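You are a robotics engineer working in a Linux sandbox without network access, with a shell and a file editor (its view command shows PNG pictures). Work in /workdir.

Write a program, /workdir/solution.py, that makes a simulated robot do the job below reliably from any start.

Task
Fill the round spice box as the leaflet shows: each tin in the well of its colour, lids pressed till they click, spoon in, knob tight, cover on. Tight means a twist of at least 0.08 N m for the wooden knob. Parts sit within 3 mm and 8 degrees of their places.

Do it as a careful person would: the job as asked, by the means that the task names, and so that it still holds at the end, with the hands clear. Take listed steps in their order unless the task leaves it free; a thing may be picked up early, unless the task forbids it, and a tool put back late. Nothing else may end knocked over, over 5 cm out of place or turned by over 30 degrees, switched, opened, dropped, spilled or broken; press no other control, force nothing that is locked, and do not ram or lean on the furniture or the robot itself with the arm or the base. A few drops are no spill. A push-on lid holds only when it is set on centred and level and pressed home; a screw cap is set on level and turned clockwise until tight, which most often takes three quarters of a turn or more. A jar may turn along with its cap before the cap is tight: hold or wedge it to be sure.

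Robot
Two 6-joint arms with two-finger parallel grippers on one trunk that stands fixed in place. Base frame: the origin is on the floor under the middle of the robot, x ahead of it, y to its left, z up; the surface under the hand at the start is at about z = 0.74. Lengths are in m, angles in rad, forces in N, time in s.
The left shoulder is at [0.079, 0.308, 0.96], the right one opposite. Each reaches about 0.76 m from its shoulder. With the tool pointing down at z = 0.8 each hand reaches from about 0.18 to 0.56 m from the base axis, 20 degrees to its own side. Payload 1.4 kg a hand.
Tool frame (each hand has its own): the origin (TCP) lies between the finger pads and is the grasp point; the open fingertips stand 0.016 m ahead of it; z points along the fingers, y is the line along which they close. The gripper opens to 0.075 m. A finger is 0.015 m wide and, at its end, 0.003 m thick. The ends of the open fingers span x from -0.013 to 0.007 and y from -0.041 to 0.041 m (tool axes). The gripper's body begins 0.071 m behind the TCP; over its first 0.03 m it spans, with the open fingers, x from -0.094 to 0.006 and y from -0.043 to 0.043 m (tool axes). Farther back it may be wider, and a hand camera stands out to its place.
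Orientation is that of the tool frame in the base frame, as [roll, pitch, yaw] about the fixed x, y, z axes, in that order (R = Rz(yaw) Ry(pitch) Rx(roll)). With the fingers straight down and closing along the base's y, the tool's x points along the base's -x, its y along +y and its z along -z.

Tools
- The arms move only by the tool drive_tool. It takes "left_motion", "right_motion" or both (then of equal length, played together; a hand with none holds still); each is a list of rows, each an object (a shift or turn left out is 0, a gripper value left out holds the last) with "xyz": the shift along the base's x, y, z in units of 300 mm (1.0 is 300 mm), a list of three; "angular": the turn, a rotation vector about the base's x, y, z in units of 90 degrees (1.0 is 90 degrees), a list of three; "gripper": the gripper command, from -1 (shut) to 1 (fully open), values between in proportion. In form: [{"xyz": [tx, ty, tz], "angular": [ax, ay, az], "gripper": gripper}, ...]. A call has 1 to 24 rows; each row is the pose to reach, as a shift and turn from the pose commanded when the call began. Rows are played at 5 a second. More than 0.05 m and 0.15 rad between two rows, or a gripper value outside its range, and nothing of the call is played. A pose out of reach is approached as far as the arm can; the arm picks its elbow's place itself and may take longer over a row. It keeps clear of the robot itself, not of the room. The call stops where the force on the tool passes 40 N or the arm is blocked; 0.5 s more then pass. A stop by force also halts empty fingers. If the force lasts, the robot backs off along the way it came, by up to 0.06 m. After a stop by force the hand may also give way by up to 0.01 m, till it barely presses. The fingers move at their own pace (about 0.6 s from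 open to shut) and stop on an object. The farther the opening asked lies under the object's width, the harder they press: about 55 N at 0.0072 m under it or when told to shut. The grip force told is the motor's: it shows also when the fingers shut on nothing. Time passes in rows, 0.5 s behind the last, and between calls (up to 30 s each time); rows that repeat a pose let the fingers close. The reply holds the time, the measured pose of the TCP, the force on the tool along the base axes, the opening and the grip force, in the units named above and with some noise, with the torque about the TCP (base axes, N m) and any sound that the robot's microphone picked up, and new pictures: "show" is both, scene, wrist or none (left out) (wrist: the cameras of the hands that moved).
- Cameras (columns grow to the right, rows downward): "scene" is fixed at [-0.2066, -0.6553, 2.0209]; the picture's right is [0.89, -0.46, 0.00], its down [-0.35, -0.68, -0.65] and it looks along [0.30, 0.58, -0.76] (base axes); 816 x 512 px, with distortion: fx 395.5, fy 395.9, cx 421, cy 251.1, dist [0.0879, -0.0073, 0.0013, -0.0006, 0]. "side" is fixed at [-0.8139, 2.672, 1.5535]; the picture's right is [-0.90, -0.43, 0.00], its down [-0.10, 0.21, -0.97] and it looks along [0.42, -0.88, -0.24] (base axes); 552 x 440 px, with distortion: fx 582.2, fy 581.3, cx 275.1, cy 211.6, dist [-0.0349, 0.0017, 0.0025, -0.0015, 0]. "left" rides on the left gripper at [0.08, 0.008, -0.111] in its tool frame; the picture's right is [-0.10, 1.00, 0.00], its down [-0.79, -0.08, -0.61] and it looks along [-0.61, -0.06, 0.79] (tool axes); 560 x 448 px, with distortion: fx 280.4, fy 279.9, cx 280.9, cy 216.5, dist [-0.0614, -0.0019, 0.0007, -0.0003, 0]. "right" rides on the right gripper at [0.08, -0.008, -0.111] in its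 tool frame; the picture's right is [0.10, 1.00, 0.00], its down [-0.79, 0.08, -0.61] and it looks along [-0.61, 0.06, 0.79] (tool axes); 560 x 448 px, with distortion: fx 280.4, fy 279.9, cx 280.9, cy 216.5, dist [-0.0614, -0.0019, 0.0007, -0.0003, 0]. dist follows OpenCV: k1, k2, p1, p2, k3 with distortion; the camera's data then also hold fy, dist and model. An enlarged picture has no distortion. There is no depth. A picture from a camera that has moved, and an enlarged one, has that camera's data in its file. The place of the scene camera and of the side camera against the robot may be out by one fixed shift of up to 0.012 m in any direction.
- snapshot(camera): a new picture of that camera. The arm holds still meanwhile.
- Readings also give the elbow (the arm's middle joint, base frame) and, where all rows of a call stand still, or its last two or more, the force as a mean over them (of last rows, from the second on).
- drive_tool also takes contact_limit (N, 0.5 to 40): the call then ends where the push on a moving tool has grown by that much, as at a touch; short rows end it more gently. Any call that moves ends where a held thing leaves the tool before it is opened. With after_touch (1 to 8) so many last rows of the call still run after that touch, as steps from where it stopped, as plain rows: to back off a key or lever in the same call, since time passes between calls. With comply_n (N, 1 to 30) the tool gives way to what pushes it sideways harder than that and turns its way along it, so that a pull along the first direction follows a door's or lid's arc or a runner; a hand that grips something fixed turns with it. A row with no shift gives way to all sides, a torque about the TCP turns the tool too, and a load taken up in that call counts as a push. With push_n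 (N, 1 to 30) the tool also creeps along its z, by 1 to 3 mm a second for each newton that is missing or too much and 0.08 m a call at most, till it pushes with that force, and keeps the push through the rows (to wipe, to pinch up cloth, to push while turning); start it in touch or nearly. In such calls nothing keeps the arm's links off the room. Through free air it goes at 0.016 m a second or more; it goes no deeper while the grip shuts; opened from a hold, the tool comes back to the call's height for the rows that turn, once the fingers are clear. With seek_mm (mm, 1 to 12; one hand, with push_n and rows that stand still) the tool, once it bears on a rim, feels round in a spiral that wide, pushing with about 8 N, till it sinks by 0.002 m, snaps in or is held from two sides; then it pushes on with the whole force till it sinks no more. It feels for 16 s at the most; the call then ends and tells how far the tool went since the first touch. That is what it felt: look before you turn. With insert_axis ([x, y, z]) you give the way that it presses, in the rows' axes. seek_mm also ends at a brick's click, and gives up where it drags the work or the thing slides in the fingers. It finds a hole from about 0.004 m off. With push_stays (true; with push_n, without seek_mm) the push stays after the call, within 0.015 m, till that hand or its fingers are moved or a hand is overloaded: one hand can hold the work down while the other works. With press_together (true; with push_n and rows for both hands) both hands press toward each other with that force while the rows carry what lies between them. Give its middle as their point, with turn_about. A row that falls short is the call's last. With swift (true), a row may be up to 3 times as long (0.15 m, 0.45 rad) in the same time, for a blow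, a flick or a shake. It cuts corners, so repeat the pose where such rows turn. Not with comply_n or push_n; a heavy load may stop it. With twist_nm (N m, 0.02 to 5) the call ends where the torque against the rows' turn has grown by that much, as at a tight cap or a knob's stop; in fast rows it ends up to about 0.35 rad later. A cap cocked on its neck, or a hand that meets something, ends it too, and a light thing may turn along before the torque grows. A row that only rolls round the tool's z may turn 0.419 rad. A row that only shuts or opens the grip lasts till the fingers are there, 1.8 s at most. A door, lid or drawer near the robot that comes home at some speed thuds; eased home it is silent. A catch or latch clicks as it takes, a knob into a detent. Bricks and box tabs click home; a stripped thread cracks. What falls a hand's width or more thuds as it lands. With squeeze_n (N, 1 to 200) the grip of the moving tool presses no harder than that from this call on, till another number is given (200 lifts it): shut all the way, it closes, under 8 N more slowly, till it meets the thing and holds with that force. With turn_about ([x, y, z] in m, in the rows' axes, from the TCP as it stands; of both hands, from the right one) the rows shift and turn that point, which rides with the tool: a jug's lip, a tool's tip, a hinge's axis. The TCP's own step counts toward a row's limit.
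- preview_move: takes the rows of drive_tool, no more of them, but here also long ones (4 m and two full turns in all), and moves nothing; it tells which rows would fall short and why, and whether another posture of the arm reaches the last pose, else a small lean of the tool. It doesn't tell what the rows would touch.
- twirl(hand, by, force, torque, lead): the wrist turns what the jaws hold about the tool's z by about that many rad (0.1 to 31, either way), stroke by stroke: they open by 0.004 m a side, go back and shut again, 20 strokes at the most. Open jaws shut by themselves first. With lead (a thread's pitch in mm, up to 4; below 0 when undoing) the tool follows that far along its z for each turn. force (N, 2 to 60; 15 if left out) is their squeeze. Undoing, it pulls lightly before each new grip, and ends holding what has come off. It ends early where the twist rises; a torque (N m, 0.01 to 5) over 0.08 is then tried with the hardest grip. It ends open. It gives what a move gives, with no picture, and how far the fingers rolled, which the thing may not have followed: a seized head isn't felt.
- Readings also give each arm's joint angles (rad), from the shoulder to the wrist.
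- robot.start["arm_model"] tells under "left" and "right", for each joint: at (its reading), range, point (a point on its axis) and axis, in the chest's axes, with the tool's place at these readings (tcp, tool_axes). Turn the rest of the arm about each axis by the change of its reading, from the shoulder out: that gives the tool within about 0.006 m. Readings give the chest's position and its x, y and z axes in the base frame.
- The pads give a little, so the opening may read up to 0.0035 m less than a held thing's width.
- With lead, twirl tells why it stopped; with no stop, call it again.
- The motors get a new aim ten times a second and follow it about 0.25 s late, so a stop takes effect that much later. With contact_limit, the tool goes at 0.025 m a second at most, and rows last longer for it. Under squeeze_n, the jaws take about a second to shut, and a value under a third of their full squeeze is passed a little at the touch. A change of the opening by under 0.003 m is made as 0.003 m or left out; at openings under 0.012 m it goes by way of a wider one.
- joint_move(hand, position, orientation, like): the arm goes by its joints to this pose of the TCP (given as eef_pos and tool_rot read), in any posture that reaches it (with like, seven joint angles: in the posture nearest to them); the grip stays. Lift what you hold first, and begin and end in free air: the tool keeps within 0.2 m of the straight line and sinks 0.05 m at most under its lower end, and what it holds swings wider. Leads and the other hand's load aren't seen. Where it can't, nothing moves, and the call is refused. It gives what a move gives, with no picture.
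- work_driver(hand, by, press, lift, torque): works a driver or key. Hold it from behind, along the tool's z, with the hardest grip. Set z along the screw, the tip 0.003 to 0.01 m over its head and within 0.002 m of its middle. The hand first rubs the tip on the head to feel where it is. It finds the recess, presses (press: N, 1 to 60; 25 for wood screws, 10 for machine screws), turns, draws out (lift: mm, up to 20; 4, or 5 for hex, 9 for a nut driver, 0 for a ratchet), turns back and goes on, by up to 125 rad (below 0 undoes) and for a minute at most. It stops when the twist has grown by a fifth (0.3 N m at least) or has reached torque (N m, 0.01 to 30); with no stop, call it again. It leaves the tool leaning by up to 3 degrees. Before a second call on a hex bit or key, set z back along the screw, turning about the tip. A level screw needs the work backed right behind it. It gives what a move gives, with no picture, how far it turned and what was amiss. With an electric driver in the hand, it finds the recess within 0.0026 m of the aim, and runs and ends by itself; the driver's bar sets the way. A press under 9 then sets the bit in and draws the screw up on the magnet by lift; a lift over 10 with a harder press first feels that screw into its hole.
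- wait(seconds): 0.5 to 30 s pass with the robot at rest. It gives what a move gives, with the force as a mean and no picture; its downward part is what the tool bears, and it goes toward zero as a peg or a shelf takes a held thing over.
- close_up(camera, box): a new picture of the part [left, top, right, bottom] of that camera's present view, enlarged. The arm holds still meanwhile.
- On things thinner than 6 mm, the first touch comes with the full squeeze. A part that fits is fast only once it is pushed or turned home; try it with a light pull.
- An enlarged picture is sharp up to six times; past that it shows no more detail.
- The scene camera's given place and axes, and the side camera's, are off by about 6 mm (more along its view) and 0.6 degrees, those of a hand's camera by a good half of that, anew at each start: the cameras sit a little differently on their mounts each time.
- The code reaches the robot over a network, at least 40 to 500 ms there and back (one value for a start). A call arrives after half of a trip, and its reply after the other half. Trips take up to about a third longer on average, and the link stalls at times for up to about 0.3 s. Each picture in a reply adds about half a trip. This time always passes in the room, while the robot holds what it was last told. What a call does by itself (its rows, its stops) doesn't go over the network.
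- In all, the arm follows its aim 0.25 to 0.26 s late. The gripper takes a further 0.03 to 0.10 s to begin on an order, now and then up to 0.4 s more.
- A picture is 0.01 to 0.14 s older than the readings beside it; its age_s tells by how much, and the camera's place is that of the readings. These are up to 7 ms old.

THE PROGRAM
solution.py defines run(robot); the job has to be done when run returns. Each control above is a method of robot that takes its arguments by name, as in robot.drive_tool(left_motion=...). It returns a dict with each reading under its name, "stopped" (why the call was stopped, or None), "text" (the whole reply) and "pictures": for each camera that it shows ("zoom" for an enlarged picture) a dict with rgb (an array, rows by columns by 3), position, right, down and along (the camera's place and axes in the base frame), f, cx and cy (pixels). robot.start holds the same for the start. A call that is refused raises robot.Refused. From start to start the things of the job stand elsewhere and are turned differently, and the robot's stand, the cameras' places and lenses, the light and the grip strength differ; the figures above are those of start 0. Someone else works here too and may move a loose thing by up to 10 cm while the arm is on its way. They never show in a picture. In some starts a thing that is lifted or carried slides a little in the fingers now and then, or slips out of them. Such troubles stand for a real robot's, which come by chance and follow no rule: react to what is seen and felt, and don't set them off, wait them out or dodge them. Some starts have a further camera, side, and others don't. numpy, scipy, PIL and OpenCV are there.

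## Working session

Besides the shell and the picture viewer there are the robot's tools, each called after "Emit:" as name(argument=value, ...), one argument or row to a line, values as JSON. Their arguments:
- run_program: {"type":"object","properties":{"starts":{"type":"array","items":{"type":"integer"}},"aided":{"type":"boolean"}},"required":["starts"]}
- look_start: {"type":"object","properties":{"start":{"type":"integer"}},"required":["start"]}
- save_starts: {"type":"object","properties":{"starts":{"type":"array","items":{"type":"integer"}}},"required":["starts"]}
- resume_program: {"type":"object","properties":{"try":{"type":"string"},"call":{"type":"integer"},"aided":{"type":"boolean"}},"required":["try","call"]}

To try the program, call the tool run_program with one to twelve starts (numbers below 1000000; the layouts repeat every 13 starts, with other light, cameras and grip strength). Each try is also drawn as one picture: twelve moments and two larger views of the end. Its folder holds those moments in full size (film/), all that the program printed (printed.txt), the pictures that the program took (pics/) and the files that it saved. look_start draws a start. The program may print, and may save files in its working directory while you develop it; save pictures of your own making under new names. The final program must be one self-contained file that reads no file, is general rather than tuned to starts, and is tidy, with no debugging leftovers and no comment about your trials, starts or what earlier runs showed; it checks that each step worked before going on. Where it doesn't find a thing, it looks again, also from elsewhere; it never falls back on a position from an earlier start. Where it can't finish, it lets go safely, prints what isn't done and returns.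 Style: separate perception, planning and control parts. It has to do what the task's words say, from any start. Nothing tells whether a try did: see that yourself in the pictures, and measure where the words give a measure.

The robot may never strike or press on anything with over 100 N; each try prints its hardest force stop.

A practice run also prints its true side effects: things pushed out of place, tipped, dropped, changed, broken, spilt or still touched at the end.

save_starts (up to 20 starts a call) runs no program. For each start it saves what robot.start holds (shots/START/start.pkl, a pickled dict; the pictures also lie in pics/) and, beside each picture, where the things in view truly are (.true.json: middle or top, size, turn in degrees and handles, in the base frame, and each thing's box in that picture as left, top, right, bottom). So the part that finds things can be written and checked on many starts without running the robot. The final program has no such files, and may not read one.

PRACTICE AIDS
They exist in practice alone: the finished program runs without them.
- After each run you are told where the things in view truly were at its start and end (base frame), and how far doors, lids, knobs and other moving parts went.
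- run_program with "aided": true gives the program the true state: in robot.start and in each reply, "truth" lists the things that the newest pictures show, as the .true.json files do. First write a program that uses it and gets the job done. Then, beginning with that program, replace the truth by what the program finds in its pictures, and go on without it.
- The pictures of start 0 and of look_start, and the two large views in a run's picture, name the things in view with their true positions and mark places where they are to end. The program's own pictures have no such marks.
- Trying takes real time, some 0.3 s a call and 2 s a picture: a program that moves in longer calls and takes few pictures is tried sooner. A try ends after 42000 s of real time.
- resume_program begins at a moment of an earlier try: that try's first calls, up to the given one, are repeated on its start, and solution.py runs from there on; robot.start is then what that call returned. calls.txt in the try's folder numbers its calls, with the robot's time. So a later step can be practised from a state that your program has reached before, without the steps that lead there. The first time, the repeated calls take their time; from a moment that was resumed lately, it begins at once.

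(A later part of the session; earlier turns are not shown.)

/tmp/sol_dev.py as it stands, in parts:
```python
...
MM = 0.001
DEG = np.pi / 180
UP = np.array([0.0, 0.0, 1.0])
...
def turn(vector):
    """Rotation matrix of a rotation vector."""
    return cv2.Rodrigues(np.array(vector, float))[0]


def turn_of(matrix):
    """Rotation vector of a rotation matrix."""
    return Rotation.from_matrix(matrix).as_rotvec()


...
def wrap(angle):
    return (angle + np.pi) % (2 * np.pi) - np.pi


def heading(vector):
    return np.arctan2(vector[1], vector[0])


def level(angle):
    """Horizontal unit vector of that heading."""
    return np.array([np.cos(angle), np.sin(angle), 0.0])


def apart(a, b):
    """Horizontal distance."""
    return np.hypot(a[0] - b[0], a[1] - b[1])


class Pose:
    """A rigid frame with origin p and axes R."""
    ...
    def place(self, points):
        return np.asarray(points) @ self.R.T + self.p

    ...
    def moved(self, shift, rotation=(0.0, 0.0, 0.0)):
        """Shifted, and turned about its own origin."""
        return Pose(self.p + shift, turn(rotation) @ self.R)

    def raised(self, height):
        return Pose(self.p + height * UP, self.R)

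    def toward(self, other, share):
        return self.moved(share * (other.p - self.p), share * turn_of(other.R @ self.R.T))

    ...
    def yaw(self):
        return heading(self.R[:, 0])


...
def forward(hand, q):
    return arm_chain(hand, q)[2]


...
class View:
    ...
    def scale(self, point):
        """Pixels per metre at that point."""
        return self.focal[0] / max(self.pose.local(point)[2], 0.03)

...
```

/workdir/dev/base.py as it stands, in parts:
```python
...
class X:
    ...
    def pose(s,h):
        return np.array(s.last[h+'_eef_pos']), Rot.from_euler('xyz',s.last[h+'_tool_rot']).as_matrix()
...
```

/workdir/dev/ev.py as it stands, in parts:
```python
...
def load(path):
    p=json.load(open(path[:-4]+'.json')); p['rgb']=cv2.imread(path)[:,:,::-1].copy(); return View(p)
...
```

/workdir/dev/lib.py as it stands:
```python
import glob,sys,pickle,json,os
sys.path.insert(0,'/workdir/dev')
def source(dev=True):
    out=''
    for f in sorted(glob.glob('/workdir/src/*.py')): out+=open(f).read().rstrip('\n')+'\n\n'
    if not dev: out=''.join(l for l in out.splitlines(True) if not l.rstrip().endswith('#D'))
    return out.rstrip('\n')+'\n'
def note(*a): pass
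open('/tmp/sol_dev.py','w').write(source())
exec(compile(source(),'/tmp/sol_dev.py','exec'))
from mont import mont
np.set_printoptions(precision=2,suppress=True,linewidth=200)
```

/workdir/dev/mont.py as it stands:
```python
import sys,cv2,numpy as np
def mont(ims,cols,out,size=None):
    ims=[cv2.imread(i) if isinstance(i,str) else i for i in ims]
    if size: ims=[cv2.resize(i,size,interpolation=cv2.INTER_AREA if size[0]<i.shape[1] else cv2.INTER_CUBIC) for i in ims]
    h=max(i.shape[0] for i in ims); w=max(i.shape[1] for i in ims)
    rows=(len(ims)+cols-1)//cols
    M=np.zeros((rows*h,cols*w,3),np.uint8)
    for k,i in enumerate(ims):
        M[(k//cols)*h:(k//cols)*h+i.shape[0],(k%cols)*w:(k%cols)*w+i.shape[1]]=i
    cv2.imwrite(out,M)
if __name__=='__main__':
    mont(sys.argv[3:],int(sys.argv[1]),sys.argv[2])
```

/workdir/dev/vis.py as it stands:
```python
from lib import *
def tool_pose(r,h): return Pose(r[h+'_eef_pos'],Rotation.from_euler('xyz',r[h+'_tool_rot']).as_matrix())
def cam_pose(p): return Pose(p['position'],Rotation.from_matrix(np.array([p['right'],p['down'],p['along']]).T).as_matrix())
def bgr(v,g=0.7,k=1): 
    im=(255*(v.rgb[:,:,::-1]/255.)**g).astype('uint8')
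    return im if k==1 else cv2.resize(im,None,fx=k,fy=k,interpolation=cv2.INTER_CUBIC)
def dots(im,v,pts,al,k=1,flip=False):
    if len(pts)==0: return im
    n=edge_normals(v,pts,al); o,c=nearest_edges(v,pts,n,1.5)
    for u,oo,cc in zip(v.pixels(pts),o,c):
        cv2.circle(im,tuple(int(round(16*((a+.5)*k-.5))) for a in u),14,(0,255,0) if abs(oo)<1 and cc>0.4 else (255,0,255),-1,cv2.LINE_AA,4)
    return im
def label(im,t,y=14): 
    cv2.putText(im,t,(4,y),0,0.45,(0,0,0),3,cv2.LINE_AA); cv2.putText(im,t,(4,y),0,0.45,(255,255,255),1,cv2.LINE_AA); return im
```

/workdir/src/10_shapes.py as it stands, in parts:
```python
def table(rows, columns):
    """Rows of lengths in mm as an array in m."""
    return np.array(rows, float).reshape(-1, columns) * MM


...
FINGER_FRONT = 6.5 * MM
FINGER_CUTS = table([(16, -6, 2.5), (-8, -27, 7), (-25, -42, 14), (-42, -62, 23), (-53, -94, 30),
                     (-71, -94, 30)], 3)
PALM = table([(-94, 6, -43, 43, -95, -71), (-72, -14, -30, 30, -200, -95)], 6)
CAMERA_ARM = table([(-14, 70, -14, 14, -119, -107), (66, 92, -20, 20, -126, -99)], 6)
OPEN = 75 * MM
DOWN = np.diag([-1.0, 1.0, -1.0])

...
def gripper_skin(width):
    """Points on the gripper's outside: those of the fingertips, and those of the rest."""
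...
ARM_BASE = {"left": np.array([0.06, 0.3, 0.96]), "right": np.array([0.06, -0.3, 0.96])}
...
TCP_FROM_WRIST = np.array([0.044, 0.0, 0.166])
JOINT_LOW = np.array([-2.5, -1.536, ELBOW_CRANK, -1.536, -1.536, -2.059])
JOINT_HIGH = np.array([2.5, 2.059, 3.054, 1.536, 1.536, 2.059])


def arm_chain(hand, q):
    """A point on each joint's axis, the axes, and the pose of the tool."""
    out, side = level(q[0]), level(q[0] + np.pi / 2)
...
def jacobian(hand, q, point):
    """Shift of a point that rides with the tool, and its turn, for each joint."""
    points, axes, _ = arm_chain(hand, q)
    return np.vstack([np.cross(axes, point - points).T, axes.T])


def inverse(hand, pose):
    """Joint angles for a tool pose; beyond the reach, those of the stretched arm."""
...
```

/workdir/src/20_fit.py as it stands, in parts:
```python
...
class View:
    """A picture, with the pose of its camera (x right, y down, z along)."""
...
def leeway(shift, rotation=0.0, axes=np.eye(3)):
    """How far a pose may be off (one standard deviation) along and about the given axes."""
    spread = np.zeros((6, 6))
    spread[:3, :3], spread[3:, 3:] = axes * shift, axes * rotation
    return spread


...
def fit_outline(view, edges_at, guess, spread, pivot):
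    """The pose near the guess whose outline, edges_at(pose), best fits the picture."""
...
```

View /workdir/v/a.png

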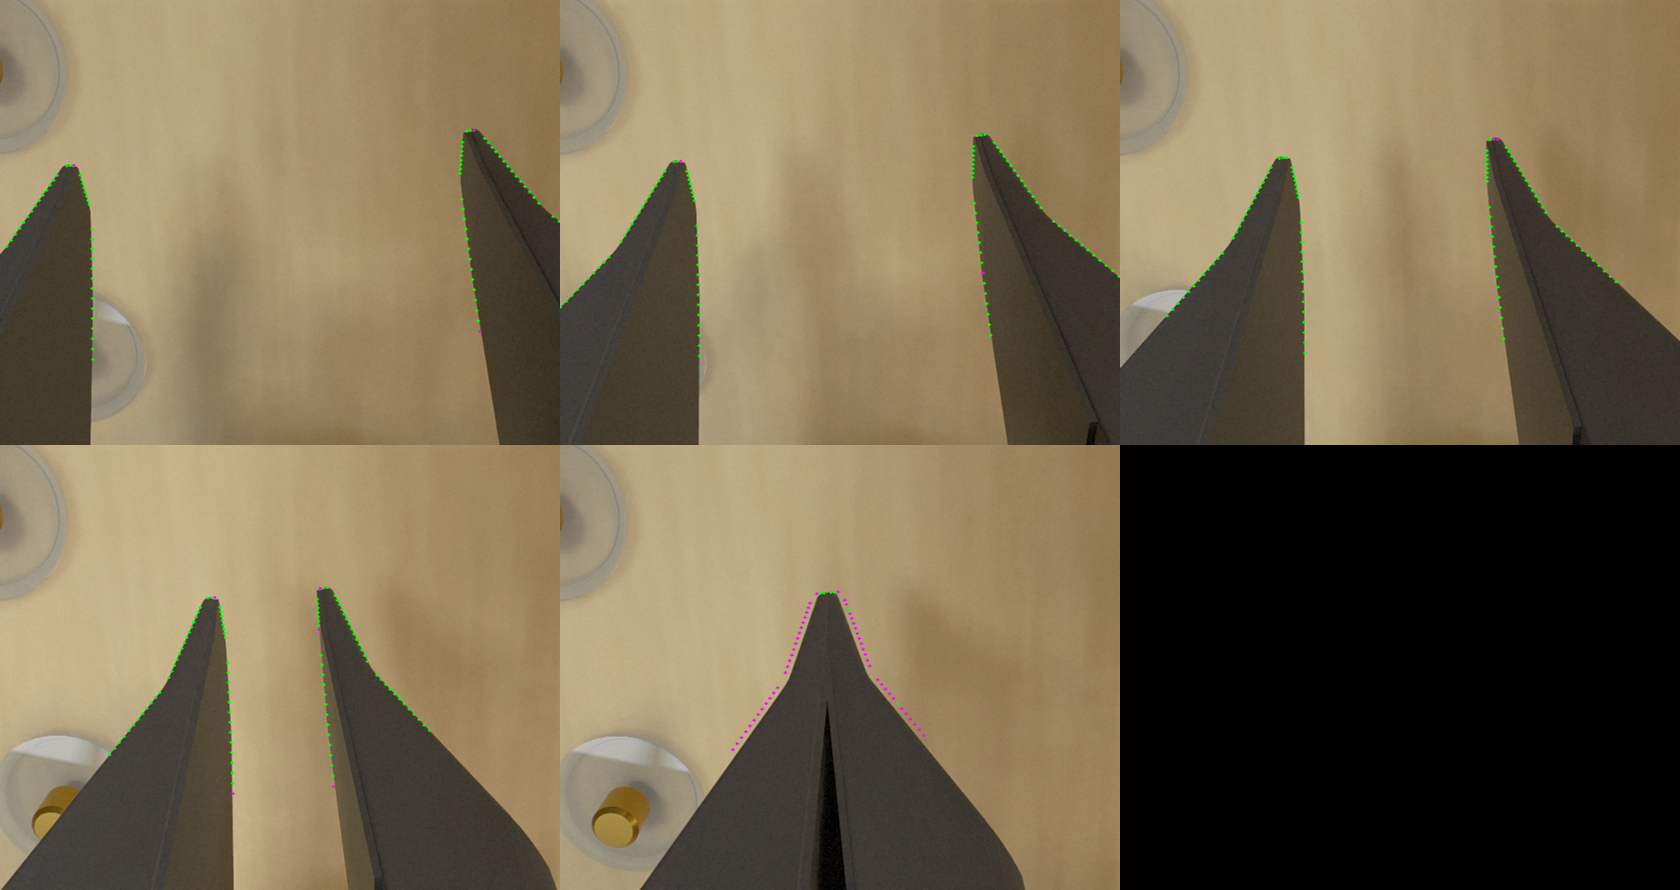

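```bash
cd /workdir && python - <<'E'
s=open('src/10_shapes.py').read()
s=s.replace("""FINGER_CUTS = table([(16, -6, 2.5), (-8, -27, 7), (-25, -42, 14), (-42, -62, 23), (-53, -94, 30),
                     (-71, -94, 30)], 3)
""","""FINGER_CUTS = table([(16, -6, 2.7), (-12, -30, 7.4), (-30, -46, 15), (-42, -62, 21), (-53, -94, 27),
                     (-71, -94, 30)], 3)
FINGER_OUTLINE = table([(6.5, 14.9, -30), (6.5, 7.4, -12.2), (6, 2.7, 15.6), (6, 0, 15.6),
                        (-5.6, -0.15, 15.3), (-27, 0.3, -9.6)], 3)
""")
open('src/10_shapes.py','w').write(s)
E
cat >> src/20_fit.py <<'E'


def fit_fingers(view, width):
    """Where the open fingers are, in a view whose own frame is the tool's."""
    points, along = [], []
    for a, b in zip(FINGER_OUTLINE, FINGER_OUTLINE[1:]):
        length = np.linalg.norm(b - a)
        shares = np.linspace(0.15, 0.85, 4 + int(length / (1.5 * MM)))[:, None]
        for mirror in ((1, 1, 1), (1, -1, 1)):
            points.append((a + shares * (b - a) + (0, width / 2, 0)) * mirror)
            along.append(np.tile((b - a) / length * mirror, (len(shares), 1)))
    points, along = np.vstack(points), np.vstack(along)
    return fit_outline(view, lambda pose: (pose.place(points), along), Pose(),
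                       leeway(3.5 * MM, 0.15 * DEG), np.zeros(3))
E
cat > /tmp/t3.py <<'E'
import sys,time; sys.path.insert(0,'/workdir/dev')
from vis import *
E=[]
for k in range(13):
    st=pickle.load(open(f'shots/{k}/start.pkl','rb'))
    for h in('left','right'):
        p=st['pictures'][h]; v=View(p,tool_pose(st,h).inverse()@cam_pose(p))
        f=fit_fingers(v,st[h+'_gripper_width']); print(k,h,f.pose.p/MM,v.pose.R.T@f.pose.p/MM,turn_of(f.pose.R)/DEG,'%.2f'%f.match,f.error/MM,'%.2f'%v.grain,v.pose.p/MM); E.append(f.pose.p/MM)
print(np.mean(E,0),np.median(E,0),np.std(E,0))
E
python /tmp/t3.py
```

```text
0 left [-1.52 -0.47  1.52] [-0.32  0.3   2.16] [ 0.16 -0.05 -0.11] 0.99 [0.11 0.07 0.25] 1.24 [  80.43    7.43 -110.65]
0 right [ 2.08  0.11 -2.04] [ 0.31 -0.38 -2.87] [ 0.1  -0.06 -0.1 ] 0.90 [0.11 0.08 0.27] 1.54 [  81.18   -8.33 -110.1 ]
1 left [-3.37 -0.54  2.36] [-0.2   1.25  3.95] [ 0.04 -0.04  0.02] 0.95 [0.12 0.07 0.26] 0.98 [  80.73    8.   -110.66]
1 right [-2.71 -2.61  3.51] [-2.85 -0.21  4.27] [ 0.04  0.02 -0.  ] 0.97 [0.11 0.08 0.27] 1.42 [  80.77   -8.44 -110.35]
2 left [-1.58  0.88 -1.25] [ 1.03  1.94 -0.07] [ 0.07 -0.03 -0.04] 0.95 [0.11 0.07 0.25] 1.38 [  80.73    8.03 -110.54]
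2 right [-4.09 -2.51  2.89] [-2.9   1.25  4.63] [ 0.18 -0.06 -0.12] 0.93 [0.12 0.08 0.27] 1.87 [  80.94   -8.38 -110.45]
3 left [ 3.97 -0.05  0.8 ] [-0.43 -3.61 -1.78] [ 0.14 -0.07 -0.07] 1.00 [0.1  0.07 0.25] 1.03 [  81.12    7.97 -110.89]
3 right [3.88 0.15 3.56] [ 0.53 -5.23  0.46] [ 0.17 -0.03 -0.15] 0.96 [0.11 0.08 0.26] 1.88 [  81.82   -8.63 -109.78]
4 left [ 2.57 -0.58 -7.67] [-0.82  2.71 -7.6 ] [-0.1  -0.02  0.02] 0.92 [0.11 0.08 0.24] 1.28 [  80.54    7.79 -110.98]
4 right [-2.92  0.6   4.33] [ 0.3  -0.31  5.24] [ 0.15 -0.04 -0.09] 0.95 [0.12 0.08 0.27] 1.53 [  80.98   -8.37 -110.25]
5 left [-0.94 -2.48  0.88] [-2.37  0.39  1.42] [-0.17  0.01  0.12] 0.97 [0.11 0.07 0.26] 1.50 [  80.62    7.69 -110.95]
5 right [-0.05  0.19 -2.69] [ 0.18  1.7  -2.08] [ 0.06 -0.06 -0.11] 0.93 [0.11 0.08 0.25] 1.29 [  80.87   -8.39 -110.23]
6 left [-2.42  0.67  5.1 ] [ 0.91 -1.26  5.47] [ 0.1   0.01 -0.1 ] 0.99 [0.11 0.07 0.26] 1.10 [  80.7     7.84 -111.19]
6 right [ 0.17 -1.5   0.81] [-1.47 -0.74  0.44] [ 0.04 -0.07 -0.09] 0.94 [0.11 0.08 0.27] 1.28 [  81.08   -8.17 -110.16]
7 left [-0.21  0.88  0.07] [0.9  0.05 0.13] [ 0.1  -0.01 -0.02] 0.98 [0.11 0.07 0.25] 1.37 [  80.62    7.76 -111.02]
7 right [-5.62 -0.23  2.74] [-0.78  2.73  5.57] [0.02 0.01 0.04] 0.96 [0.12 0.08 0.27] 1.41 [  80.88   -8.75 -110.28]
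8 left [ 6.6   0.55 -1.11] [-0.1  -4.55 -4.93] [ 0.1  -0.04 -0.05] 0.99 [0.09 0.07 0.23] 1.19 [  81.38    7.94 -110.21]
8 right [ 1.51 -1.99  0.47] [-1.83 -1.63 -0.67] [-0.16 -0.03  0.11] 0.94 [0.11 0.08 0.27] 1.25 [  81.03   -8.23 -110.2 ]
9 left [ 5.74 -0.5  -3.82] [-1.06 -2.13 -6.49] [ 0.03  0.09 -0.02] 1.00 [0.09 0.07 0.23] 1.73 [  80.72    8.07 -110.63]
9 right [-3.69  0.98  4.33] [0.61 0.32 5.73] [-0.04 -0.05  0.06] 0.93 [0.12 0.08 0.29] 1.56 [  80.75   -8.82 -110.04]
10 left [2.82 2.06 0.89] [ 1.78 -2.93 -1.13] [ 0.06 -0.01 -0.03] 0.95 [0.1  0.08 0.26] 1.00 [  80.39    8.17 -110.92]
10 right [ 3.02 -0.97  2.04] [-0.68 -3.7  -0.28] [-0.01 -0.04  0.01] 0.97 [0.1  0.08 0.25] 1.37 [  81.07   -8.53 -110.36]
11 left [ 2.17  0.2  -5.28] [-0.    1.51 -5.51] [-0.21  0.03  0.15] 0.91 [0.11 0.07 0.24] 1.71 [  80.47    7.62 -110.87]
11 right [-0.8  -3.67  2.02] [-3.73 -0.89  1.86] [ 0.03  0.   -0.02] 0.92 [0.11 0.08 0.28] 1.22 [  80.78   -8.47 -110.35]
12 left [2.23 0.45 0.45] [ 0.23 -2.06 -1.03] [-0.11  0.02  0.12] 0.97 [0.1  0.08 0.25] 1.57 [  80.68    7.88 -110.75]
12 right [-0.5  -1.9   1.88] [-1.94 -0.9   1.68] [-0.06  0.01  0.04] 0.92 [0.11 0.08 0.26] 1.66 [  80.77   -8.5  -110.22]
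[ 0.24 -0.47  0.65] [-0.13 -0.14  0.89] [3.08 1.34 2.99]
```

```bash
cd /workdir && python - <<'E'
import sys; sys.path.insert(0,'dev')
from vis import *
np.set_printoptions(precision=4)
L=pickle.load(open('runs/005_start0/log.pkl','rb'))
rows=[r for t,r,c in L if 'time_s' in r][5:25]
for r in rows[:8]: print(r['left_eef_pos'],r['left_tool_rot'],r['left_joint angles'],r['left_gripper_width'],r['left_contact_force'])
for h in('left','right'):
    M=[tool_pose(r,h).inverse()@cam_pose(r['pictures'][h]) for t,r,c in L if 'time_s' in r and h in r.get('pictures',{})]
    print(h,len(M),np.mean([m.p for m in M],0)/MM,np.std([m.p for m in M],0)/MM,np.std([turn_of(m.R@M[0].R.T) for m in M],0)/DEG, np.mean([turn_of(m.R) for m in M],0))
    E=[]
    for t,r,c in L:
        if 'time_s' in r:
            j=np.array(r[h+'_joint angles'])[[0,1,3,4,5,6]]; s=1 if h=='left' else -1
            j=np.array([-s*j[0],j[1],j[2],j[3],s*(np.pi/2-j[4]),-s*j[5]]); P=tool_pose(r,h); F=forward(h,j); E.append(np.r_[(inverse(h,P)-j)/DEG,(F.p-P.p)/MM,turn_of(F.R@P.R.T)/DEG])
    print(np.mean(E,0),np.std(E,0))
p=[r['pictures'] for t,r,c in L if r.get('pictures')][0]; print({k:v for k,v in list(p.values())[0].items() if k!='rgb'})
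E
```

```text
[0.294, 0.4149, 0.9819] [3.135, -0.01, -3.129] [-0.387, 0.115, 0.0, 1.698, 1.335, 1.581, -0.375] 0.0749 [0.0, -0.1, -0.4]
[0.294, 0.4149, 0.9819] [3.135, -0.01, -3.129] [-0.387, 0.115, 0.0, 1.698, 1.335, 1.581, -0.375] 0.0749 [-0.1, -0.2, -1.0]
[0.2941, 0.4149, 0.9819] [3.135, -0.01, -3.129] [-0.387, 0.115, 0.0, 1.698, 1.335, 1.581, -0.375] 0.0749 [0.9, 0.1, -0.1]
[0.294, 0.4149, 0.9819] [3.135, -0.01, -3.129] [-0.387, 0.115, 0.0, 1.698, 1.335, 1.581, -0.375] 0.0749 [0.1, 0.6, 0.0]
[0.294, 0.4149, 0.9819] [3.135, -0.01, -3.129] [-0.387, 0.115, 0.0, 1.698, 1.335, 1.581, -0.375] 0.0749 [-0.4, -0.3, 0.6]
[0.294, 0.4149, 0.9819] [3.135, -0.01, -3.129] [-0.387, 0.115, 0.0, 1.698, 1.335, 1.581, -0.375] 0.0749 [-0.4, 0.8, -0.1]
[0.294, 0.4149, 0.9819] [3.135, -0.01, -3.129] [-0.387, 0.115, 0.0, 1.698, 1.335, 1.581, -0.375] 0.0749 [-0.3, 0.6, 1.1]
[0.294, 0.4149, 0.9819] [3.135, -0.01, -3.129] [-0.387, 0.115, 0.0, 1.698, 1.335, 1.581, -0.375] 0.0749 [-0.3, -0.7, 0.2]
left 0 nan nan nan nan
[ 0.0616  0.0184  0.0261 -0.0187  0.02    0.0345  0.1275 -0.21    0.2028  0.0253 -0.0162 -0.0269] [0.0276 0.0165 0.0316 0.0254 0.0218 0.0197 0.1005 0.1296 0.0964 0.0263 0.0163 0.0303]
right 0 nan nan nan nan
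[-0.0012  0.0021  0.06   -0.0582 -0.0078 -0.0174  0.0425  0.0213  0.2589 -0.004  -0.0019 -0.0168] [0.0322 0.0511 0.0818 0.0681 0.0346 0.0491 0.2289 0.2047 0.2359 0.0407 0.053  0.0533]
{'position': array([ 0.34  , -0.1176,  0.9866]), 'right': array([-0.636 ,  0.7716,  0.0082]), 'down': array([0.6033, 0.4905, 0.6289]), 'along': array([ 0.4812,  0.405 , -0.7774]), 'f': 280.4, 'cx': 280.9, 'cy': 216.5, 'fy': 279.9, 'dist': array([-0.0614, -0.0019,  0.0007, -0.0003,  0.    ]), 'model': 'radial', 'age_s': 0.126}
numpy/_core/fromnumeric.py:3860: RuntimeWarning: Mean of empty slice.
  return _methods._mean(a, axis=axis, dtype=dtype,
numpy/_core/_methods.py:144: RuntimeWarning: invalid value encountered in scalar divide
  ret = ret.dtype.type(ret / rcount)
numpy/_core/_methods.py:222: RuntimeWarning: Degrees of freedom <= 0 for slice
  ret = _var(a, axis=axis, dtype=dtype, out=out, ddof=ddof,
numpy/_core/_methods.py:180: RuntimeWarning: invalid value encountered in divide
  arrmean = um.true_divide(arrmean, div, out=arrmean,
numpy/_core/_methods.py:214: RuntimeWarning: invalid value encountered in scalar divide
  ret = ret.dtype.type(ret / rcount)
```

```bash
cd /workdir && df -h . /tmp | head; du -sh runs; cat runs/006_start0/calls.txt | head -12; ls runs/006_start0
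cat > src/30_plan.py <<'E'

# ======================================================================================
# Planning
# ======================================================================================

class Trouble(Exception):
    """A step did not work."""


class Scene:
    """What is known of the counter."""

    def __init__(self):
        self.floor = COUNTER
        self.things = []
        self.leaflet = np.zeros((0, 6))
        self.views = []

    def of(self, shape):
        return [thing for thing in self.things if thing.shape is shape]

    def without(self, *left_out):
        return [thing for thing in self.things if thing not in left_out]

    def obstacles(self, *left_out):
        tubes = [thing.tubes(thing.shape.bulk) for thing in self.without(*left_out)]
        return Obstacles(np.vstack([self.leaflet, *tubes]), self.floor)


class Obstacles:
    """Upright tubes on the counter, the counter and the robot's own stand."""

    def __init__(self, tubes, floor):
        self.tubes, self.floor = tubes, floor

    def gaps(self, points):
        x, y, z = points.T
        stand = np.maximum.reduce([x - STAND_FRONT, np.abs(y) - STAND_SIDE, z - STAND_TOP])
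        gaps = np.minimum(z - self.floor, stand)
        low = np.flatnonzero(z < self.tubes[:, 5].max(initial=0) + 0.03)
        if len(low):
            middle = points[low].mean(0)
            span = apart(points[low].T, middle).max() + 0.03
            near = self.tubes[apart(self.tubes.T, middle) < span + self.tubes[:, 3]]
            radius = np.hypot(x[low, None] - near[:, 0], y[low, None] - near[:, 1])
            beside = np.maximum(radius - near[:, 3], near[:, 2] - radius)
            gaps[low] = np.minimum(gaps[low], np.maximum(beside, z[low, None] - near[:, 5])
                                   .min(1, initial=1.0))
        return gaps

    def room(self, tool, width, load=None):
        """The least gap to the gripper and its load.  Far from the fingertips, gaps count less."""
        skin = gripper_skin(round(width, 3))
        room = np.min(self.gaps(tool.place(skin)) - 0.09 * np.maximum(0, -10 * MM - skin[:, 2]))
        return room if load is None else min(room, self.gaps(tool.place(load)).min())


def joint_room(hand, pose):
    """How far (rad) the arm is from its limits at that pose; below zero if it can't get there."""
    q = inverse(hand, pose)
    room = np.minimum(q - JOINT_LOW, JOINT_HIGH - q) - JOINT_RESERVE
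    wrist = pose.p - pose.R @ TCP_FROM_WRIST
    return min(room.min(), 10 * (apart(wrist, ARM_BASE[hand]) - 0.09))


def tool_axes(azimuth, tilt):
    """Fingers down, then tilted toward the azimuth, with the camera on the side they come from."""
    return turn(azimuth * UP) @ turn((0, -tilt, 0)) @ DOWN


def sweep(hand, start, goal):
    """Poses on an arc round the arm's base, on which the hand turns the way that its joints allow."""
    ends = []
    for pose in (start, goal):
        offset = pose.p - ARM_BASE[hand]
        course = inverse(hand, pose)[0]
        azimuth = course + wrap(heading(pose.R[:, 1]) - np.pi / 2 - course)
        ends.append((np.array([heading(offset), np.hypot(*offset[:2]), offset[2], azimuth]),
                     Pose(R=turn(-azimuth * UP) @ pose.R)))
    (a, lean_a), (b, lean_b) = ends
    count = 2 + int(np.abs((b - a) * (25, 50, 50, 6)).sum())
    poses = []
    for share in np.linspace(0, 1, count):
        course, radius, z, azimuth = a + share * (b - a)
        poses.append(Pose(ARM_BASE[hand] + radius * level(course) + z * UP,
                          turn(azimuth * UP) @ lean_a.toward(lean_b, share).R))
    return poses


def line(start, goal):
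    count = 2 + int(np.linalg.norm(goal.p - start.p) / 0.01)
    return [start.toward(goal, share) for share in np.linspace(0, 1, count)]


def route(hand, start, goal, obstacles, width, load=None):
    """The lowest clear way between two poses, as legs: up, across and down."""
    best = None
    for height in min(start.p[2], goal.p[2]) + np.arange(0, 0.22, 0.01):
        first, last = (pose.raised(max(0, height - pose.p[2])) for pose in (start, goal))
        across = sweep(hand, first, last)
        reach = min(joint_room(hand, pose) for pose in across[1:]) + 3 * DEG
        room = min(obstacles.room(pose, width, load) for pose in across)
        merit = min(room - 14 * MM, 0.1 * reach)
        if best is None or merit > best[0]:
            best = merit, room, [line(start, first), across, line(last, goal)]
        if merit >= 0:
            break
    if best[0] < -9 * MM:
        raise Trouble(f"no clear way for the {hand} arm")
    return [leg for leg in best[2] if np.linalg.norm(leg[0].p - leg[-1].p) > 1e-6
            or not np.allclose(leg[0].R, leg[-1].R)]


def stance(hand, course, radius, height, tilt=0.0, twist=0.0):
    """A tool pose about the arm's base; the course counts outward on the arm's own side."""
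    side = np.sign(ARM_BASE[hand][1])
    place = ARM_BASE[hand] * (1, 1, 0) + radius * level(side * course) + height * UP
    return Pose(place, tool_axes(side * (course + twist), tilt))


def viewpoints(hand, target, distances, obstacles, turns=(0, -35, 35, -70, 70), asides=(0,)):
    """Tool poses in reach from which the camera sees the target beyond the fingertips."""
    course = heading(target - ARM_BASE[hand])
    for distance, twist, tilt, aside in product(distances, turns, (10, 0, 20, 30, -12, 40), asides):
        R = tool_axes(course + twist * DEG, tilt * DEG)
        sight = np.array([-0.27, aside, 1.0])
        pose = Pose(target - R @ (LENS + distance * sight / np.linalg.norm(sight)), R)
        if joint_room(hand, pose) > 2 * DEG and obstacles.room(pose, OPEN) > 25 * MM:
            yield pose


def spread_out(hand, poses, count):
    """Some of the poses whose joint angles differ much, in an order that keeps the way short."""
    joints = np.array([inverse(hand, pose) for pose in poses]) * (1.5, 1, 1, 1, 1.5, 0.6)
    gaps = np.linalg.norm(joints[:, None] - joints, axis=2)
    chosen = [0]
    while len(chosen) < min(count, len(poses)):
        chosen.append(int(gaps[chosen].min(0).argmax()))
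    order = [chosen.pop(0)]
    while chosen:
        order.append(chosen.pop(int(gaps[order[-1], chosen].argmin())))
    return [poses[k] for k in order]


def best_nudge(effect, error, ways, free):
    """The joint step that best removes an error, given how surely each joint can be moved.

    effect and error are in units of the tolerance.  A joint that goes on the way it last went
    moves by what it is told; one that turns back has its friction to cross first."""
    best_cost, best = error @ error, np.zeros(6)
    for used in product(*[(False, True) if allowed else (False,) for allowed in free]):
        used = np.array(used)
        if used.any():
            part = effect[:, used]
            step = np.zeros(6)
            step[used] = np.linalg.solve(part.T @ part + np.eye(used.sum()) / (8 * DEG) ** 2,
                                         part.T @ error)
            doubt = np.where(step * ways > 0, 0.03 * DEG, 0.12 * DEG) * used
            cost = np.sum((error - effect @ step) ** 2) + np.sum((effect * doubt) ** 2)
            if cost < best_cost:
                best_cost, best = cost, step
    return best
E
python - <<'E'
s=open('/workdir/src/10_shapes.py').read()
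s=s.replace("OPEN = 75 * MM\n","LENS = np.array([0.081, 0.0, -0.111])\nOPEN = 75 * MM\n")
s=s.replace("""1.536, 1.536, 2.059])
""","""1.536, 1.536, 2.059])
JOINT_RESERVE = np.array([5, 5, 17, 5, 5, 6]) * DEG
STAND_FRONT, STAND_SIDE, STAND_TOP = 0.156, 0.445, 0.855
COUNTER = 0.74
""")
open('/workdir/src/10_shapes.py','w').write(s)
E
cat > src/40_arm.py <<'E'

# ======================================================================================
# Control
# ======================================================================================

STIFFNESS = np.array([80.0, 80.0, 80.0, 10.0, 10.0, 10.0])      # N m per rad
FRICTION = np.array([0.33, 1.22, 0.88, 0.82, 0.7, 0.68]) * DEG  # how far a joint trails its aim
DROOP = np.array([0.0, 0.1, 0.27, 0.0, 0.0, 0.0]) * DEG
PLAY = np.array([0.18, 0.0, 0.0, 0.0, 0.18, 0.18]) * DEG        # between a motor and its link
STILL = np.array([0.03, 0.03, 0.03, 0.06, 0.08, 0.2]) * DEG     # steps too small to be made


class Stopped(Trouble):
    """The robot ended a move by itself."""


def read_pose(readings, hand):
    return Pose(readings[f"{hand}_eef_pos"],
                Rotation.from_euler("xyz", readings[f"{hand}_tool_rot"]).as_matrix())


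def camera_pose(picture):
    axes = np.array([picture["right"], picture["down"], picture["along"]]).T
    return Pose(picture["position"], Rotation.from_matrix(axes).as_matrix())


class Arm:
    """One arm with its camera.  Poses are true ones: readings with the joints' offsets and play.

    The joints are soft and stick, so each is aimed past its goal by what its friction takes."""

    def __init__(self, robot, hand):
        self.robot, self.hand = robot, hand
        self.readings = robot.start
        self.optics = robot.start["pictures"][hand]
        self.mount = read_pose(robot.start, hand).inverse() @ camera_pose(self.optics)
        self.motors = inverse(hand, read_pose(robot.start, hand))
        self.offsets, self.slack, self.ways = np.zeros((3, 6))
        self.learned = np.zeros((2, 6))
        self.aim = None
        self.weight = 0.0
        self.heard = ""

    @property
    def joints(self):
        return self.motors - self.slack + self.offsets

    @property
    def pose(self):
        return forward(self.hand, self.joints)

    @property
    def width(self):
        return self.readings[f"{self.hand}_gripper_width"]

    # ---- pictures

    def view_of(self, picture):
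        return View(picture, self.pose @ self.mount, self.pose, self.width)

    def look(self):
        return self.view_of(self.robot.snapshot(camera=self.hand)["pictures"][self.hand])

    def look_at(self, points, margin=8 * MM):
        """An enlarged picture of the part of the view that holds these points."""
        whole = self.view_of(self.optics)
        pixels = np.clip(whole.pixels(points), 0, whole.size)
        border = margin * whole.scale(np.mean(points, 0))
        share = np.max((np.ptp(pixels, axis=0) + 2 * border) / whole.size)
        if share > 0.9:
            return self.look()
        size = max(share, 1 / 6) * whole.size
        corner = np.clip((pixels.min(0) + pixels.max(0) - size) / 2, 0, whole.size - size)
        reply = self.robot.close_up(camera=self.hand, box=[int(v) for v in (*corner, *(corner + size))])
        return self.view_of(reply["pictures"]["zoom"])

    # ---- calls

    def absorb(self, reply):
        motors = inverse(self.hand, read_pose(reply, self.hand))
        self.slack = np.clip(self.slack + motors - self.motors, -PLAY, PLAY)
        self.readings, self.motors = reply, motors
        self.heard += " ".join(text for text in reply["text"].splitlines() if "sound" in text)

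    def take_over(self):
        """Makes the present pose the commanded one, when the command is no longer known."""
        self.aim, self.ways = self.motors.copy(), np.zeros(6)
        pose = forward(self.hand, self.aim)
        self.absorb(self.robot.joint_move(
            hand=self.hand, position=pose.p.tolist(),
            orientation=Rotation.from_matrix(pose.R).as_euler("xyz").tolist(),
            like=list(self.readings[f"{self.hand}_joint angles"])))

    def send(self, aims, rest=1, **options):
        """Plays joint aims, one a row, and holds the last for so many rows."""
        aims = list(aims) + [aims[-1]] * rest
        for first in range(0, len(aims), 24):
            origin = forward(self.hand, self.aim)
            poses = [forward(self.hand, aim) for aim in aims[first:first + 24]]
            rows = [{"xyz": ((pose.p - origin.p) / 0.3).tolist(),
                     "angular": (turn_of(pose.R @ origin.R.T) / (np.pi / 2)).tolist()}
                    for pose in poses]
            reply = self.robot.drive_tool(**{f"{self.hand}_motion": rows}, **options)
            self.aim = aims[first:first + 24][-1].copy()
            self.absorb(reply)
            if reply["stopped"] or "out of reach" in reply["text"]:
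                note("stopped", self.hand, reply["stopped"], reply["text"])  #D
                self.aim = None
                raise Stopped(f"the {self.hand} arm stopped: {reply['stopped'] or 'out of reach'}")

    def glide(self, aims, speed, rest=1):
        """Goes through joint aims, gently from and to rest, at no more than the speed."""
        aims = np.array([self.aim, *aims])
        poses = [forward(self.hand, aim) for aim in aims]
        rows = np.cumsum([0] + [max(np.linalg.norm(b.p - a.p) / min(speed / 5, 0.045),
                                    np.linalg.norm(turn_of(b.R @ a.R.T)) / min(speed, 0.135), 1e-6)
                                for a, b in zip(poses, poses[1:])])
        count = math.ceil(rows[-1]) + (2 if rows[-1] > 1.5 else 0)
        pace = np.ones(count)
        pace[[0, -1]] = 0.4
        marks = np.cumsum(pace) / pace.sum() * rows[-1]
        self.send(np.array([np.interp(marks, rows, joint) for joint in aims.T]).T, rest)

    def grip(self, width, squeeze=200):
        if self.aim is None:
            self.take_over()
        rows = [{"gripper": float(np.clip(2 * width / OPEN - 1, -1, 1))}] * 2
        self.absorb(self.robot.drive_tool(**{f"{self.hand}_motion": rows}, squeeze_n=squeeze))

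    # ---- moves

    def give(self, motors, force, point=None):
        """How far a force at a point of the tool bends the joints."""
        point = forward(self.hand, motors).p if point is None else point
        return force @ jacobian(self.hand, motors, point)[:3] / STIFFNESS

    def lead(self, motors, ways):
        """How far the aims have to lie from the joints to move them those ways."""
        reach = apart(forward(self.hand, motors).p, ARM_BASE[self.hand])
        friction = FRICTION + np.eye(6)[1] * 2.5 * DEG * (reach - 0.4)
        return (ways * friction - DROOP + self.give(motors, self.weight * UP)
                + np.where(ways > 0, self.learned[1], self.learned[0]))

    def plan_aims(self, path):
        """The aims that take the joints along a path, and the joints' state at its end."""
        motors, slack, ways, aim = (v.copy() for v in (self.motors, self.slack, self.ways, self.aim))
        run, aims = np.zeros(6), []
        for joints in path:
            step = joints - (motors - slack + self.offsets)
            moving = np.abs(step) > STILL
            turning = moving & (np.sign(step) != ways)
            ways = np.where(moving, np.sign(step), ways)
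            slack = np.where(moving, ways * PLAY, slack)
            goal = np.where(moving, joints - self.offsets + slack, motors)
            lead = self.lead(goal, ways)
            run = np.where(turning, 0, run) + np.abs(goal - motors)
            aim = np.where(moving, goal + lead, aim)
            motors = goal
            aims.append(aim)
        return aims, slack, ways, run

    def follow(self, poses, speed=0.2, rest=1, free=True):
        """Moves along poses.  In free air, it learns the friction from where it comes to rest."""
        if self.aim is None:
            self.take_over()
        aims, slack, ways, run = self.plan_aims([inverse(self.hand, pose) for pose in poses[1:]])
        self.glide(aims, speed, rest)
        self.ways, self.slack = ways, np.where(run > 2 * PLAY + 0.3 * DEG, slack, self.slack)
        note("follow", self.hand, (self.joints - inverse(self.hand, poses[-1])) / DEG, ways, run / DEG, (self.pose.p - poses[-1].p) / MM)  #D
        if free:
            self.learn(run > 0.6 * DEG)

    def learn(self, slid):
        surprise = self.aim - self.motors - self.lead(self.motors, self.ways)
        for joint in np.flatnonzero(slid & (np.abs(surprise) < 1.2 * DEG)):
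            self.learned[int(self.ways[joint] > 0), joint] += 0.7 * surprise[joint]

    def move(self, goal, speed=0.1, rest=1, free=True):
        self.follow(line(self.pose, goal), speed, rest, free)

    def settle(self, goal, point, tolerance, rounds=5):
        """Brings a point of the tool close to where the goal has it.

        tolerance: sideways, in height, in lean and in yaw.  Returns the error in these units."""
        weights = 1 / np.array(tolerance)[[0, 0, 1, 2, 2, 3]]
        for attempt in range(rounds + 1):
            pose = self.pose
            error = weights * np.r_[goal.place(point) - pose.place(point), turn_of(goal.R @ pose.R.T)]
            note("settle", self.hand, error / weights / np.repeat([MM, DEG], 3))  #D
            if attempt == rounds or error @ error < 1:
                break
            effect = weights[:, None] * jacobian(self.hand, self.joints, pose.place(point))
            free = np.minimum(self.motors - JOINT_LOW, JOINT_HIGH - self.motors) > JOINT_RESERVE / 2
            step = best_nudge(effect, error, self.ways, free)
            if not step.any():
                break
            self.nudge(step)
        return np.linalg.norm(error)

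    def nudge(self, step):
        """A small step of some joints.  Those that turn back stop a little short."""
        ways = np.where(step != 0, np.sign(step), self.ways)
        travel = step + (step != 0) * (ways * PLAY - self.slack)
        back = self.motors + travel + self.lead(self.motors, ways) - 0.05 * DEG * ways
        before = self.motors.copy()  #D
        aim = np.where(ways == self.ways, self.aim + travel, back)
        note("nudge", self.hand, travel / DEG, ways != self.ways)  #D
        self.glide([aim], 0.1)
        self.ways = ways
        note("nudged", self.hand, (self.motors - before) / DEG)  #D
        self.learn((self.motors - before) * ways > 0.1 * DEG)
E
sed -i 's/        before = self.motors.copy()  #D/        before = self.motors.copy()/' src/40_arm.py
cat > dev/hook.py <<'E'

import pickle as _pickle, traceback as _traceback, time as _time
NOTES=[]; CALLS=[0]
def note(tag,*a):
    a=[dict(view=x.call,pose=(x.pose.p,x.pose.R),tool=None if x.tool is None else (x.tool.p,x.tool.R),width=x.width) if isinstance(x,View) else
       dict(p=x.p,R=x.R) if isinstance(x,Pose) else dict(p=x.pose.p,R=x.pose.R,match=x.match,count=x.count,error=x.error) if isinstance(x,Fit) else
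       dict(shape=x.shape.name,p=x.pose.p,R=x.pose.R,name=x.name,colour=x.colour) if isinstance(x,Thing) else x.copy() if isinstance(x,np.ndarray) else x for x in a]
    NOTES.append((CALLS[0],tag,*a))
_init=View.__init__
def _vinit(self,picture,*a,**k): _init(self,picture,*a,**k); self.call=picture.get('call')
View.__init__=_vinit
class _Rec:
    def __init__(s,robot):
        s._r=robot; s.start=robot.start; s.Refused=robot.Refused
        for k,p in s.start.get('pictures',{}).items(): p['call']=(0,k)
    def __getattr__(s,name):
        f=getattr(s._r,name)
        def call(**k):
            r=f(**k); CALLS[0]+=1
            for c,p in r.get('pictures',{}).items(): p['call']=(CALLS[0],c)
            NOTES.append((CALLS[0],'call',name,k,{a:b for a,b in r.items() if a!='pictures'})); return r
        return call
_run=globals().get('experiment') or run
def run(robot):
    t=_time.time(); np.set_printoptions(precision=2,suppress=True,linewidth=200)
    try: _run(_Rec(robot))
    except Exception: print(_traceback.format_exc()[-1500:])
    finally:
        _pickle.dump(NOTES,open('notes.pkl','wb')); print('calls',CALLS[0],'real s %.0f cpu %.0f'%(_time.time()-t,_time.process_time()))
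E
cat > dev/build.py <<'E'
import sys,glob
def source(dev=True):
    out=''
    for f in sorted(glob.glob('/workdir/src/*.py')): out+=open(f).read().rstrip('\n')+'\n\n'
    if not dev: out=''.join(l for l in out.splitlines(True) if not l.rstrip().endswith('#D'))
    return out.rstrip('\n')+'\n'
if __name__=='__main__':
    if sys.argv[1:]==['final']: s=source(False)
    else: s=source()+''.join('\n'+open(f).read() for f in sys.argv[1:])+open('/workdir/dev/hook.py').read()
    compile(s,'solution.py','exec'); open('/workdir/solution.py','w').write(s); print(len(s.splitlines()),'lines')
E
cat > dev/x_survey.py <<'E'
def experiment(robot):
    scene=Scene(); arms={h:Arm(robot,h) for h in ARM_BASE}; rng=np.random.default_rng(0)
    for h,arm in arms.items():
        note('look',arm.view_of(arm.optics),h,arm.motors-arm.slack)
        for c,r,z,t in [(-40,.22,.98,0),(0,.19,.98,0),(45,.22,.98,0),(50,.40,.98,8),(15,.40,.98,8),(-20,.40,.98,8),(-50,.38,.98,8)]:
            g=stance(h,c*DEG,r,z,t*DEG)
            for leg in route(h,arm.pose,g,scene.obstacles(),OPEN): arm.follow(leg,0.25)
            note('look',arm.look(),h,arm.motors-arm.slack)
        if h=='right':
          for k in range(10):
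            g=stance(h,rng.uniform(-45,20)*DEG,rng.uniform(.3,.48),.89,rng.uniform(8,25)*DEG,rng.uniform(-30,30)*DEG)
            for leg in route(h,arm.pose,g,scene.obstacles(),OPEN): arm.follow(leg,0.15)
            g=g.raised(-0.02); arm.move(g,0.05)
            for j in range(2):
                arm.settle(g,np.array([0,0,.04]),(0.3*MM,1*MM,0.7*DEG,4*DEG)); note('end',h)
                g=g.moved(np.r_[rng.normal(size=2)*1.2*MM,0])
            arm.move(arm.pose.raised(-0.012),0.03)
        for leg in route(h,arm.pose,stance(h,45*DEG,.22,.98),scene.obstacles(),OPEN): arm.follow(leg,0.25)
E
python dev/build.py dev/x_survey.py && python - <<'E'
import sys; sys.path.insert(0,'dev')
from lib import *
for c,r,z,t in [(-40,.22,.98,0),(0,.19,.98,0),(45,.22,.98,0),(50,.40,.98,8),(15,.40,.98,8),(-20,.40,.98,8),(-50,.38,.98,8)]:
    g=stance('left',c*DEG,r,z,t*DEG); print(g.p,inverse('left',g)/DEG,joint_room('left',g)/DEG)
E
```

```text
Filesystem      Size  Used Avail Use% Mounted on
/dev/vda        252G  1.8G   80G   3% /
/dev/vda        252G  1.8G   80G   3% /
300M	runs
1 1.4 s drive_tool
2 2.9 s drive_tool
3 4.4 s drive_tool
4 4.6 s snapshot
5 4.9 s close_up
6 6.7 s drive_tool
7 7.0 s snapshot
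8 7.3 s close_up
9 9.1 s drive_tool
10 9.3 s snapshot
11 9.6 s close_up
12 11.4 s drive_tool
calls.txt
film
film.png
log.pkl
pics
printed.txt
solution.py
981 lines
[0.23 0.16 0.98] [-40.    -1.8  106.41  75.38  -0.     0.  ] 7.625025335311389
[0.25 0.3  0.98] [  0.    -8.34 112.36  75.99  -0.     0.  ] 7.020243912131873
[0.22 0.46 0.98] [ 45.    -1.8  106.41  75.38  -0.     0.  ] 7.625025335311389
[0.32 0.61 0.98] [50.   32.33 62.13 77.55 -0.   -0.  ] 5.460869178861583
[0.45 0.4  0.98] [15.   32.33 62.13 77.55  0.    0.  ] 5.460869178861583
[0.44 0.16 0.98] [-20.    32.33  62.13  77.55  -0.     0.  ] 5.460869178861583
[0.3  0.01 0.98] [-50.    26.91  70.38  74.72   0.     0.  ] 8.290783250921761
```

Emit:
run_program(
  starts=[0,8,10],
)

```text
start 0: the program ran to its end; ended at 219 s after 148 calls; force stops 0; side effects: none; picture: runs/009_start0/film.png
truly, at the start (base frame, m): round spice box middle [0.454, -0.008, 0.755], turned -90.0 degrees; turmeric tin middle [0.458, 0.417, 0.765], turned -90.0 degrees; chili tin middle [0.293, 0.616, 0.761], turned -34.0 degrees; salt tin middle [0.438, 0.545, 0.761], turned 90.0 degrees; mint tin middle [0.264, -0.064, 0.761], turned -48.0 degrees; cumin tin middle [0.636, 0.578, 0.761], turned 43.0 degrees; mustard tin middle [0.458, 0.335, 0.765], turned -90.0 degrees; coriander tin middle [0.63, 0.299, 0.761], turned 61.0 degrees; spice spoon middle [0.439, -0.38, 0.777], turned -90.0 degrees; glazed box cover middle [0.479, -0.245, 0.779], turned -90.0 degrees; clear lid middle [0.557, 0.422, 0.755], turned -6.0 degrees; clear lid middle [0.381, 0.143, 0.751], turned 83.0 degrees; clear lid middle [0.381, 0.252, 0.755], turned 54.0 degrees; clear lid middle [0.539, 0.273, 0.755], turned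 6.0 degrees; clear lid middle [0.286, 0.241, 0.755], turned -2.0 degrees; clear lid middle [0.37, -0.532, 0.751], turned 69.0 degrees
truly, at the end (base frame, m): round spice box middle [0.454, -0.008, 0.755], turned -90.0 degrees; turmeric tin middle [0.458, 0.417, 0.765], turned -90.0 degrees; chili tin middle [0.293, 0.616, 0.761], turned -34.0 degrees; salt tin middle [0.438, 0.545, 0.761], turned 90.0 degrees; mint tin middle [0.264, -0.064, 0.761], turned -48.0 degrees; cumin tin middle [0.636, 0.578, 0.761], turned 43.0 degrees; mustard tin middle [0.458, 0.335, 0.765], turned -90.0 degrees; coriander tin middle [0.63, 0.299, 0.761], turned 61.0 degrees; spice spoon middle [0.439, -0.38, 0.777], turned -90.0 degrees; glazed box cover middle [0.479, -0.245, 0.779], turned -90.0 degrees; clear lid middle [0.557, 0.422, 0.755], turned -6.0 degrees; clear lid middle [0.381, 0.143, 0.751], turned 83.0 degrees; clear lid middle [0.381, 0.252, 0.755], turned 54.0 degrees; clear lid middle [0.539, 0.273, 0.755], turned 6.0 degrees; clear lid middle [0.286, 0.241, 0.755], turned -2.0 degrees; clear lid middle [0.37, -0.532, 0.751], turned 69.0 degrees
calls 148 real s 157 cpu 2

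start 8: the program ran to its end; ended at 223 s after 153 calls; force stops 0; side effects: none; picture: runs/009_start8/film.png
truly, at the start (base frame, m): round spice box middle [0.499, 0.009, 0.755], turned -88.0 degrees; turmeric tin middle [0.508, 0.417, 0.765], turned -90.0 degrees; chili tin middle [0.43, 0.417, 0.765], turned -90.0 degrees; salt tin middle [0.625, 0.526, 0.761], turned -13.0 degrees; mint tin middle [0.342, -0.044, 0.761], turned 168.0 degrees; cumin tin middle [0.585, 0.393, 0.765], turned -15.0 degrees; mustard tin middle [0.508, 0.335, 0.765], turned -90.0 degrees; coriander tin middle [0.548, 0.532, 0.761], turned -172.0 degrees; spice spoon middle [0.49, -0.374, 0.777], turned -91.0 degrees; glazed box cover middle [0.532, -0.239, 0.779], turned -91.0 degrees; clear lid middle [0.78, 0.316, 0.751], turned 0.0 degrees; clear lid middle [0.698, 0.299, 0.751], turned 46.0 degrees; clear lid middle [0.359, 0.488, 0.753], turned 155.0 degrees; clear lid middle [0.319, 0.078, 0.751], turned -36.0 degrees; clear lid middle [0.415, 0.26, 0.755], turned -62.0 degrees; clear lid middle [0.489, -0.505, 0.751], turned -118.0 degrees
truly, at the end (base frame, m): round spice box middle [0.499, 0.009, 0.755], turned -88.0 degrees; turmeric tin middle [0.508, 0.417, 0.765], turned -90.0 degrees; chili tin middle [0.43, 0.417, 0.765], turned -90.0 degrees; salt tin middle [0.625, 0.526, 0.761], turned -13.0 degrees; mint tin middle [0.342, -0.044, 0.761], turned 168.0 degrees; cumin tin middle [0.585, 0.393, 0.765], turned -15.0 degrees; mustard tin middle [0.508, 0.335, 0.765], turned -90.0 degrees; coriander tin middle [0.548, 0.532, 0.761], turned -172.0 degrees; spice spoon middle [0.49, -0.374, 0.777], turned -91.0 degrees; glazed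 box cover middle [0.532, -0.239, 0.779], turned -91.0 degrees; clear lid middle [0.78, 0.316, 0.751], turned 0.0 degrees; clear lid middle [0.698, 0.299, 0.751], turned 46.0 degrees; clear lid middle [0.359, 0.488, 0.753], turned 155.0 degrees; clear lid middle [0.319, 0.078, 0.751], turned -36.0 degrees; clear lid middle [0.415, 0.26, 0.755], turned -62.0 degrees; clear lid middle [0.489, -0.505, 0.751], turned -118.0 degrees
calls 153 real s 161 cpu 2

start 10: the program ran to its end; ended at 204 s after 147 calls; force stops 0; side effects: none; picture: runs/009_start10/film.png
truly, at the start (base frame, m): round spice box middle [0.419, -0.042, 0.755], turned -84.0 degrees; turmeric tin middle [0.408, 0.317, 0.765], turned -90.0 degrees; chili tin middle [0.583, 0.482, 0.761], turned 131.0 degrees; salt tin middle [0.683, 0.271, 0.761], turned -70.0 degrees; mint tin middle [0.222, -0.125, 0.761], turned 143.0 degrees; cumin tin middle [0.325, 0.305, 0.765], turned 123.0 degrees; mustard tin middle [0.408, 0.235, 0.765], turned -90.0 degrees; coriander tin middle [0.479, 0.162, 0.765], turned -18.0 degrees; spice spoon middle [0.372, -0.497, 0.777], turned -92.0 degrees; glazed box cover middle [0.418, -0.364, 0.779], turned -92.0 degrees; clear lid middle [0.455, 0.459, 0.751], turned -72.0 degrees; clear lid middle [0.317, 0.47, 0.751], turned 28.0 degrees; clear lid middle [0.336, 0.165, 0.755], turned 120.0 degrees; clear lid middle [0.208, -0.002, 0.751], turned -77.0 degrees; clear lid middle [0.253, 0.188, 0.755], turned -76.0 degrees; clear lid middle [0.191, -0.218, 0.751], turned 74.0 degrees
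truly, at the end (base frame, m): round spice box middle [0.419, -0.042, 0.755], turned -84.0 degrees; turmeric tin middle [0.408, 0.317, 0.765], turned -90.0 degrees; chili tin middle [0.583, 0.482, 0.761], turned 131.0 degrees; salt tin middle [0.683, 0.271, 0.761], turned -70.0 degrees; mint tin middle [0.222, -0.125, 0.761], turned 143.0 degrees; cumin tin middle [0.325, 0.305, 0.765], turned 123.0 degrees; mustard tin middle [0.408, 0.235, 0.765], turned -90.0 degrees; coriander tin middle [0.479, 0.162, 0.765], turned -18.0 degrees; spice spoon middle [0.372, -0.497, 0.777], turned -92.0 degrees; glazed box cover middle [0.418, -0.364, 0.779], turned -92.0 degrees; clear lid middle [0.455, 0.459, 0.751], turned -72.0 degrees; clear lid middle [0.317, 0.47, 0.751], turned 28.0 degrees; clear lid middle [0.336, 0.165, 0.755], turned 120.0 degrees; clear lid middle [0.208, -0.002, 0.751], turned -77.0 degrees; clear lid middle [0.253, 0.188, 0.755], turned -76.0 degrees; clear lid middle [0.191, -0.218, 0.751], turned 74.0 degrees
calls 147 real s 152 cpu 1
```

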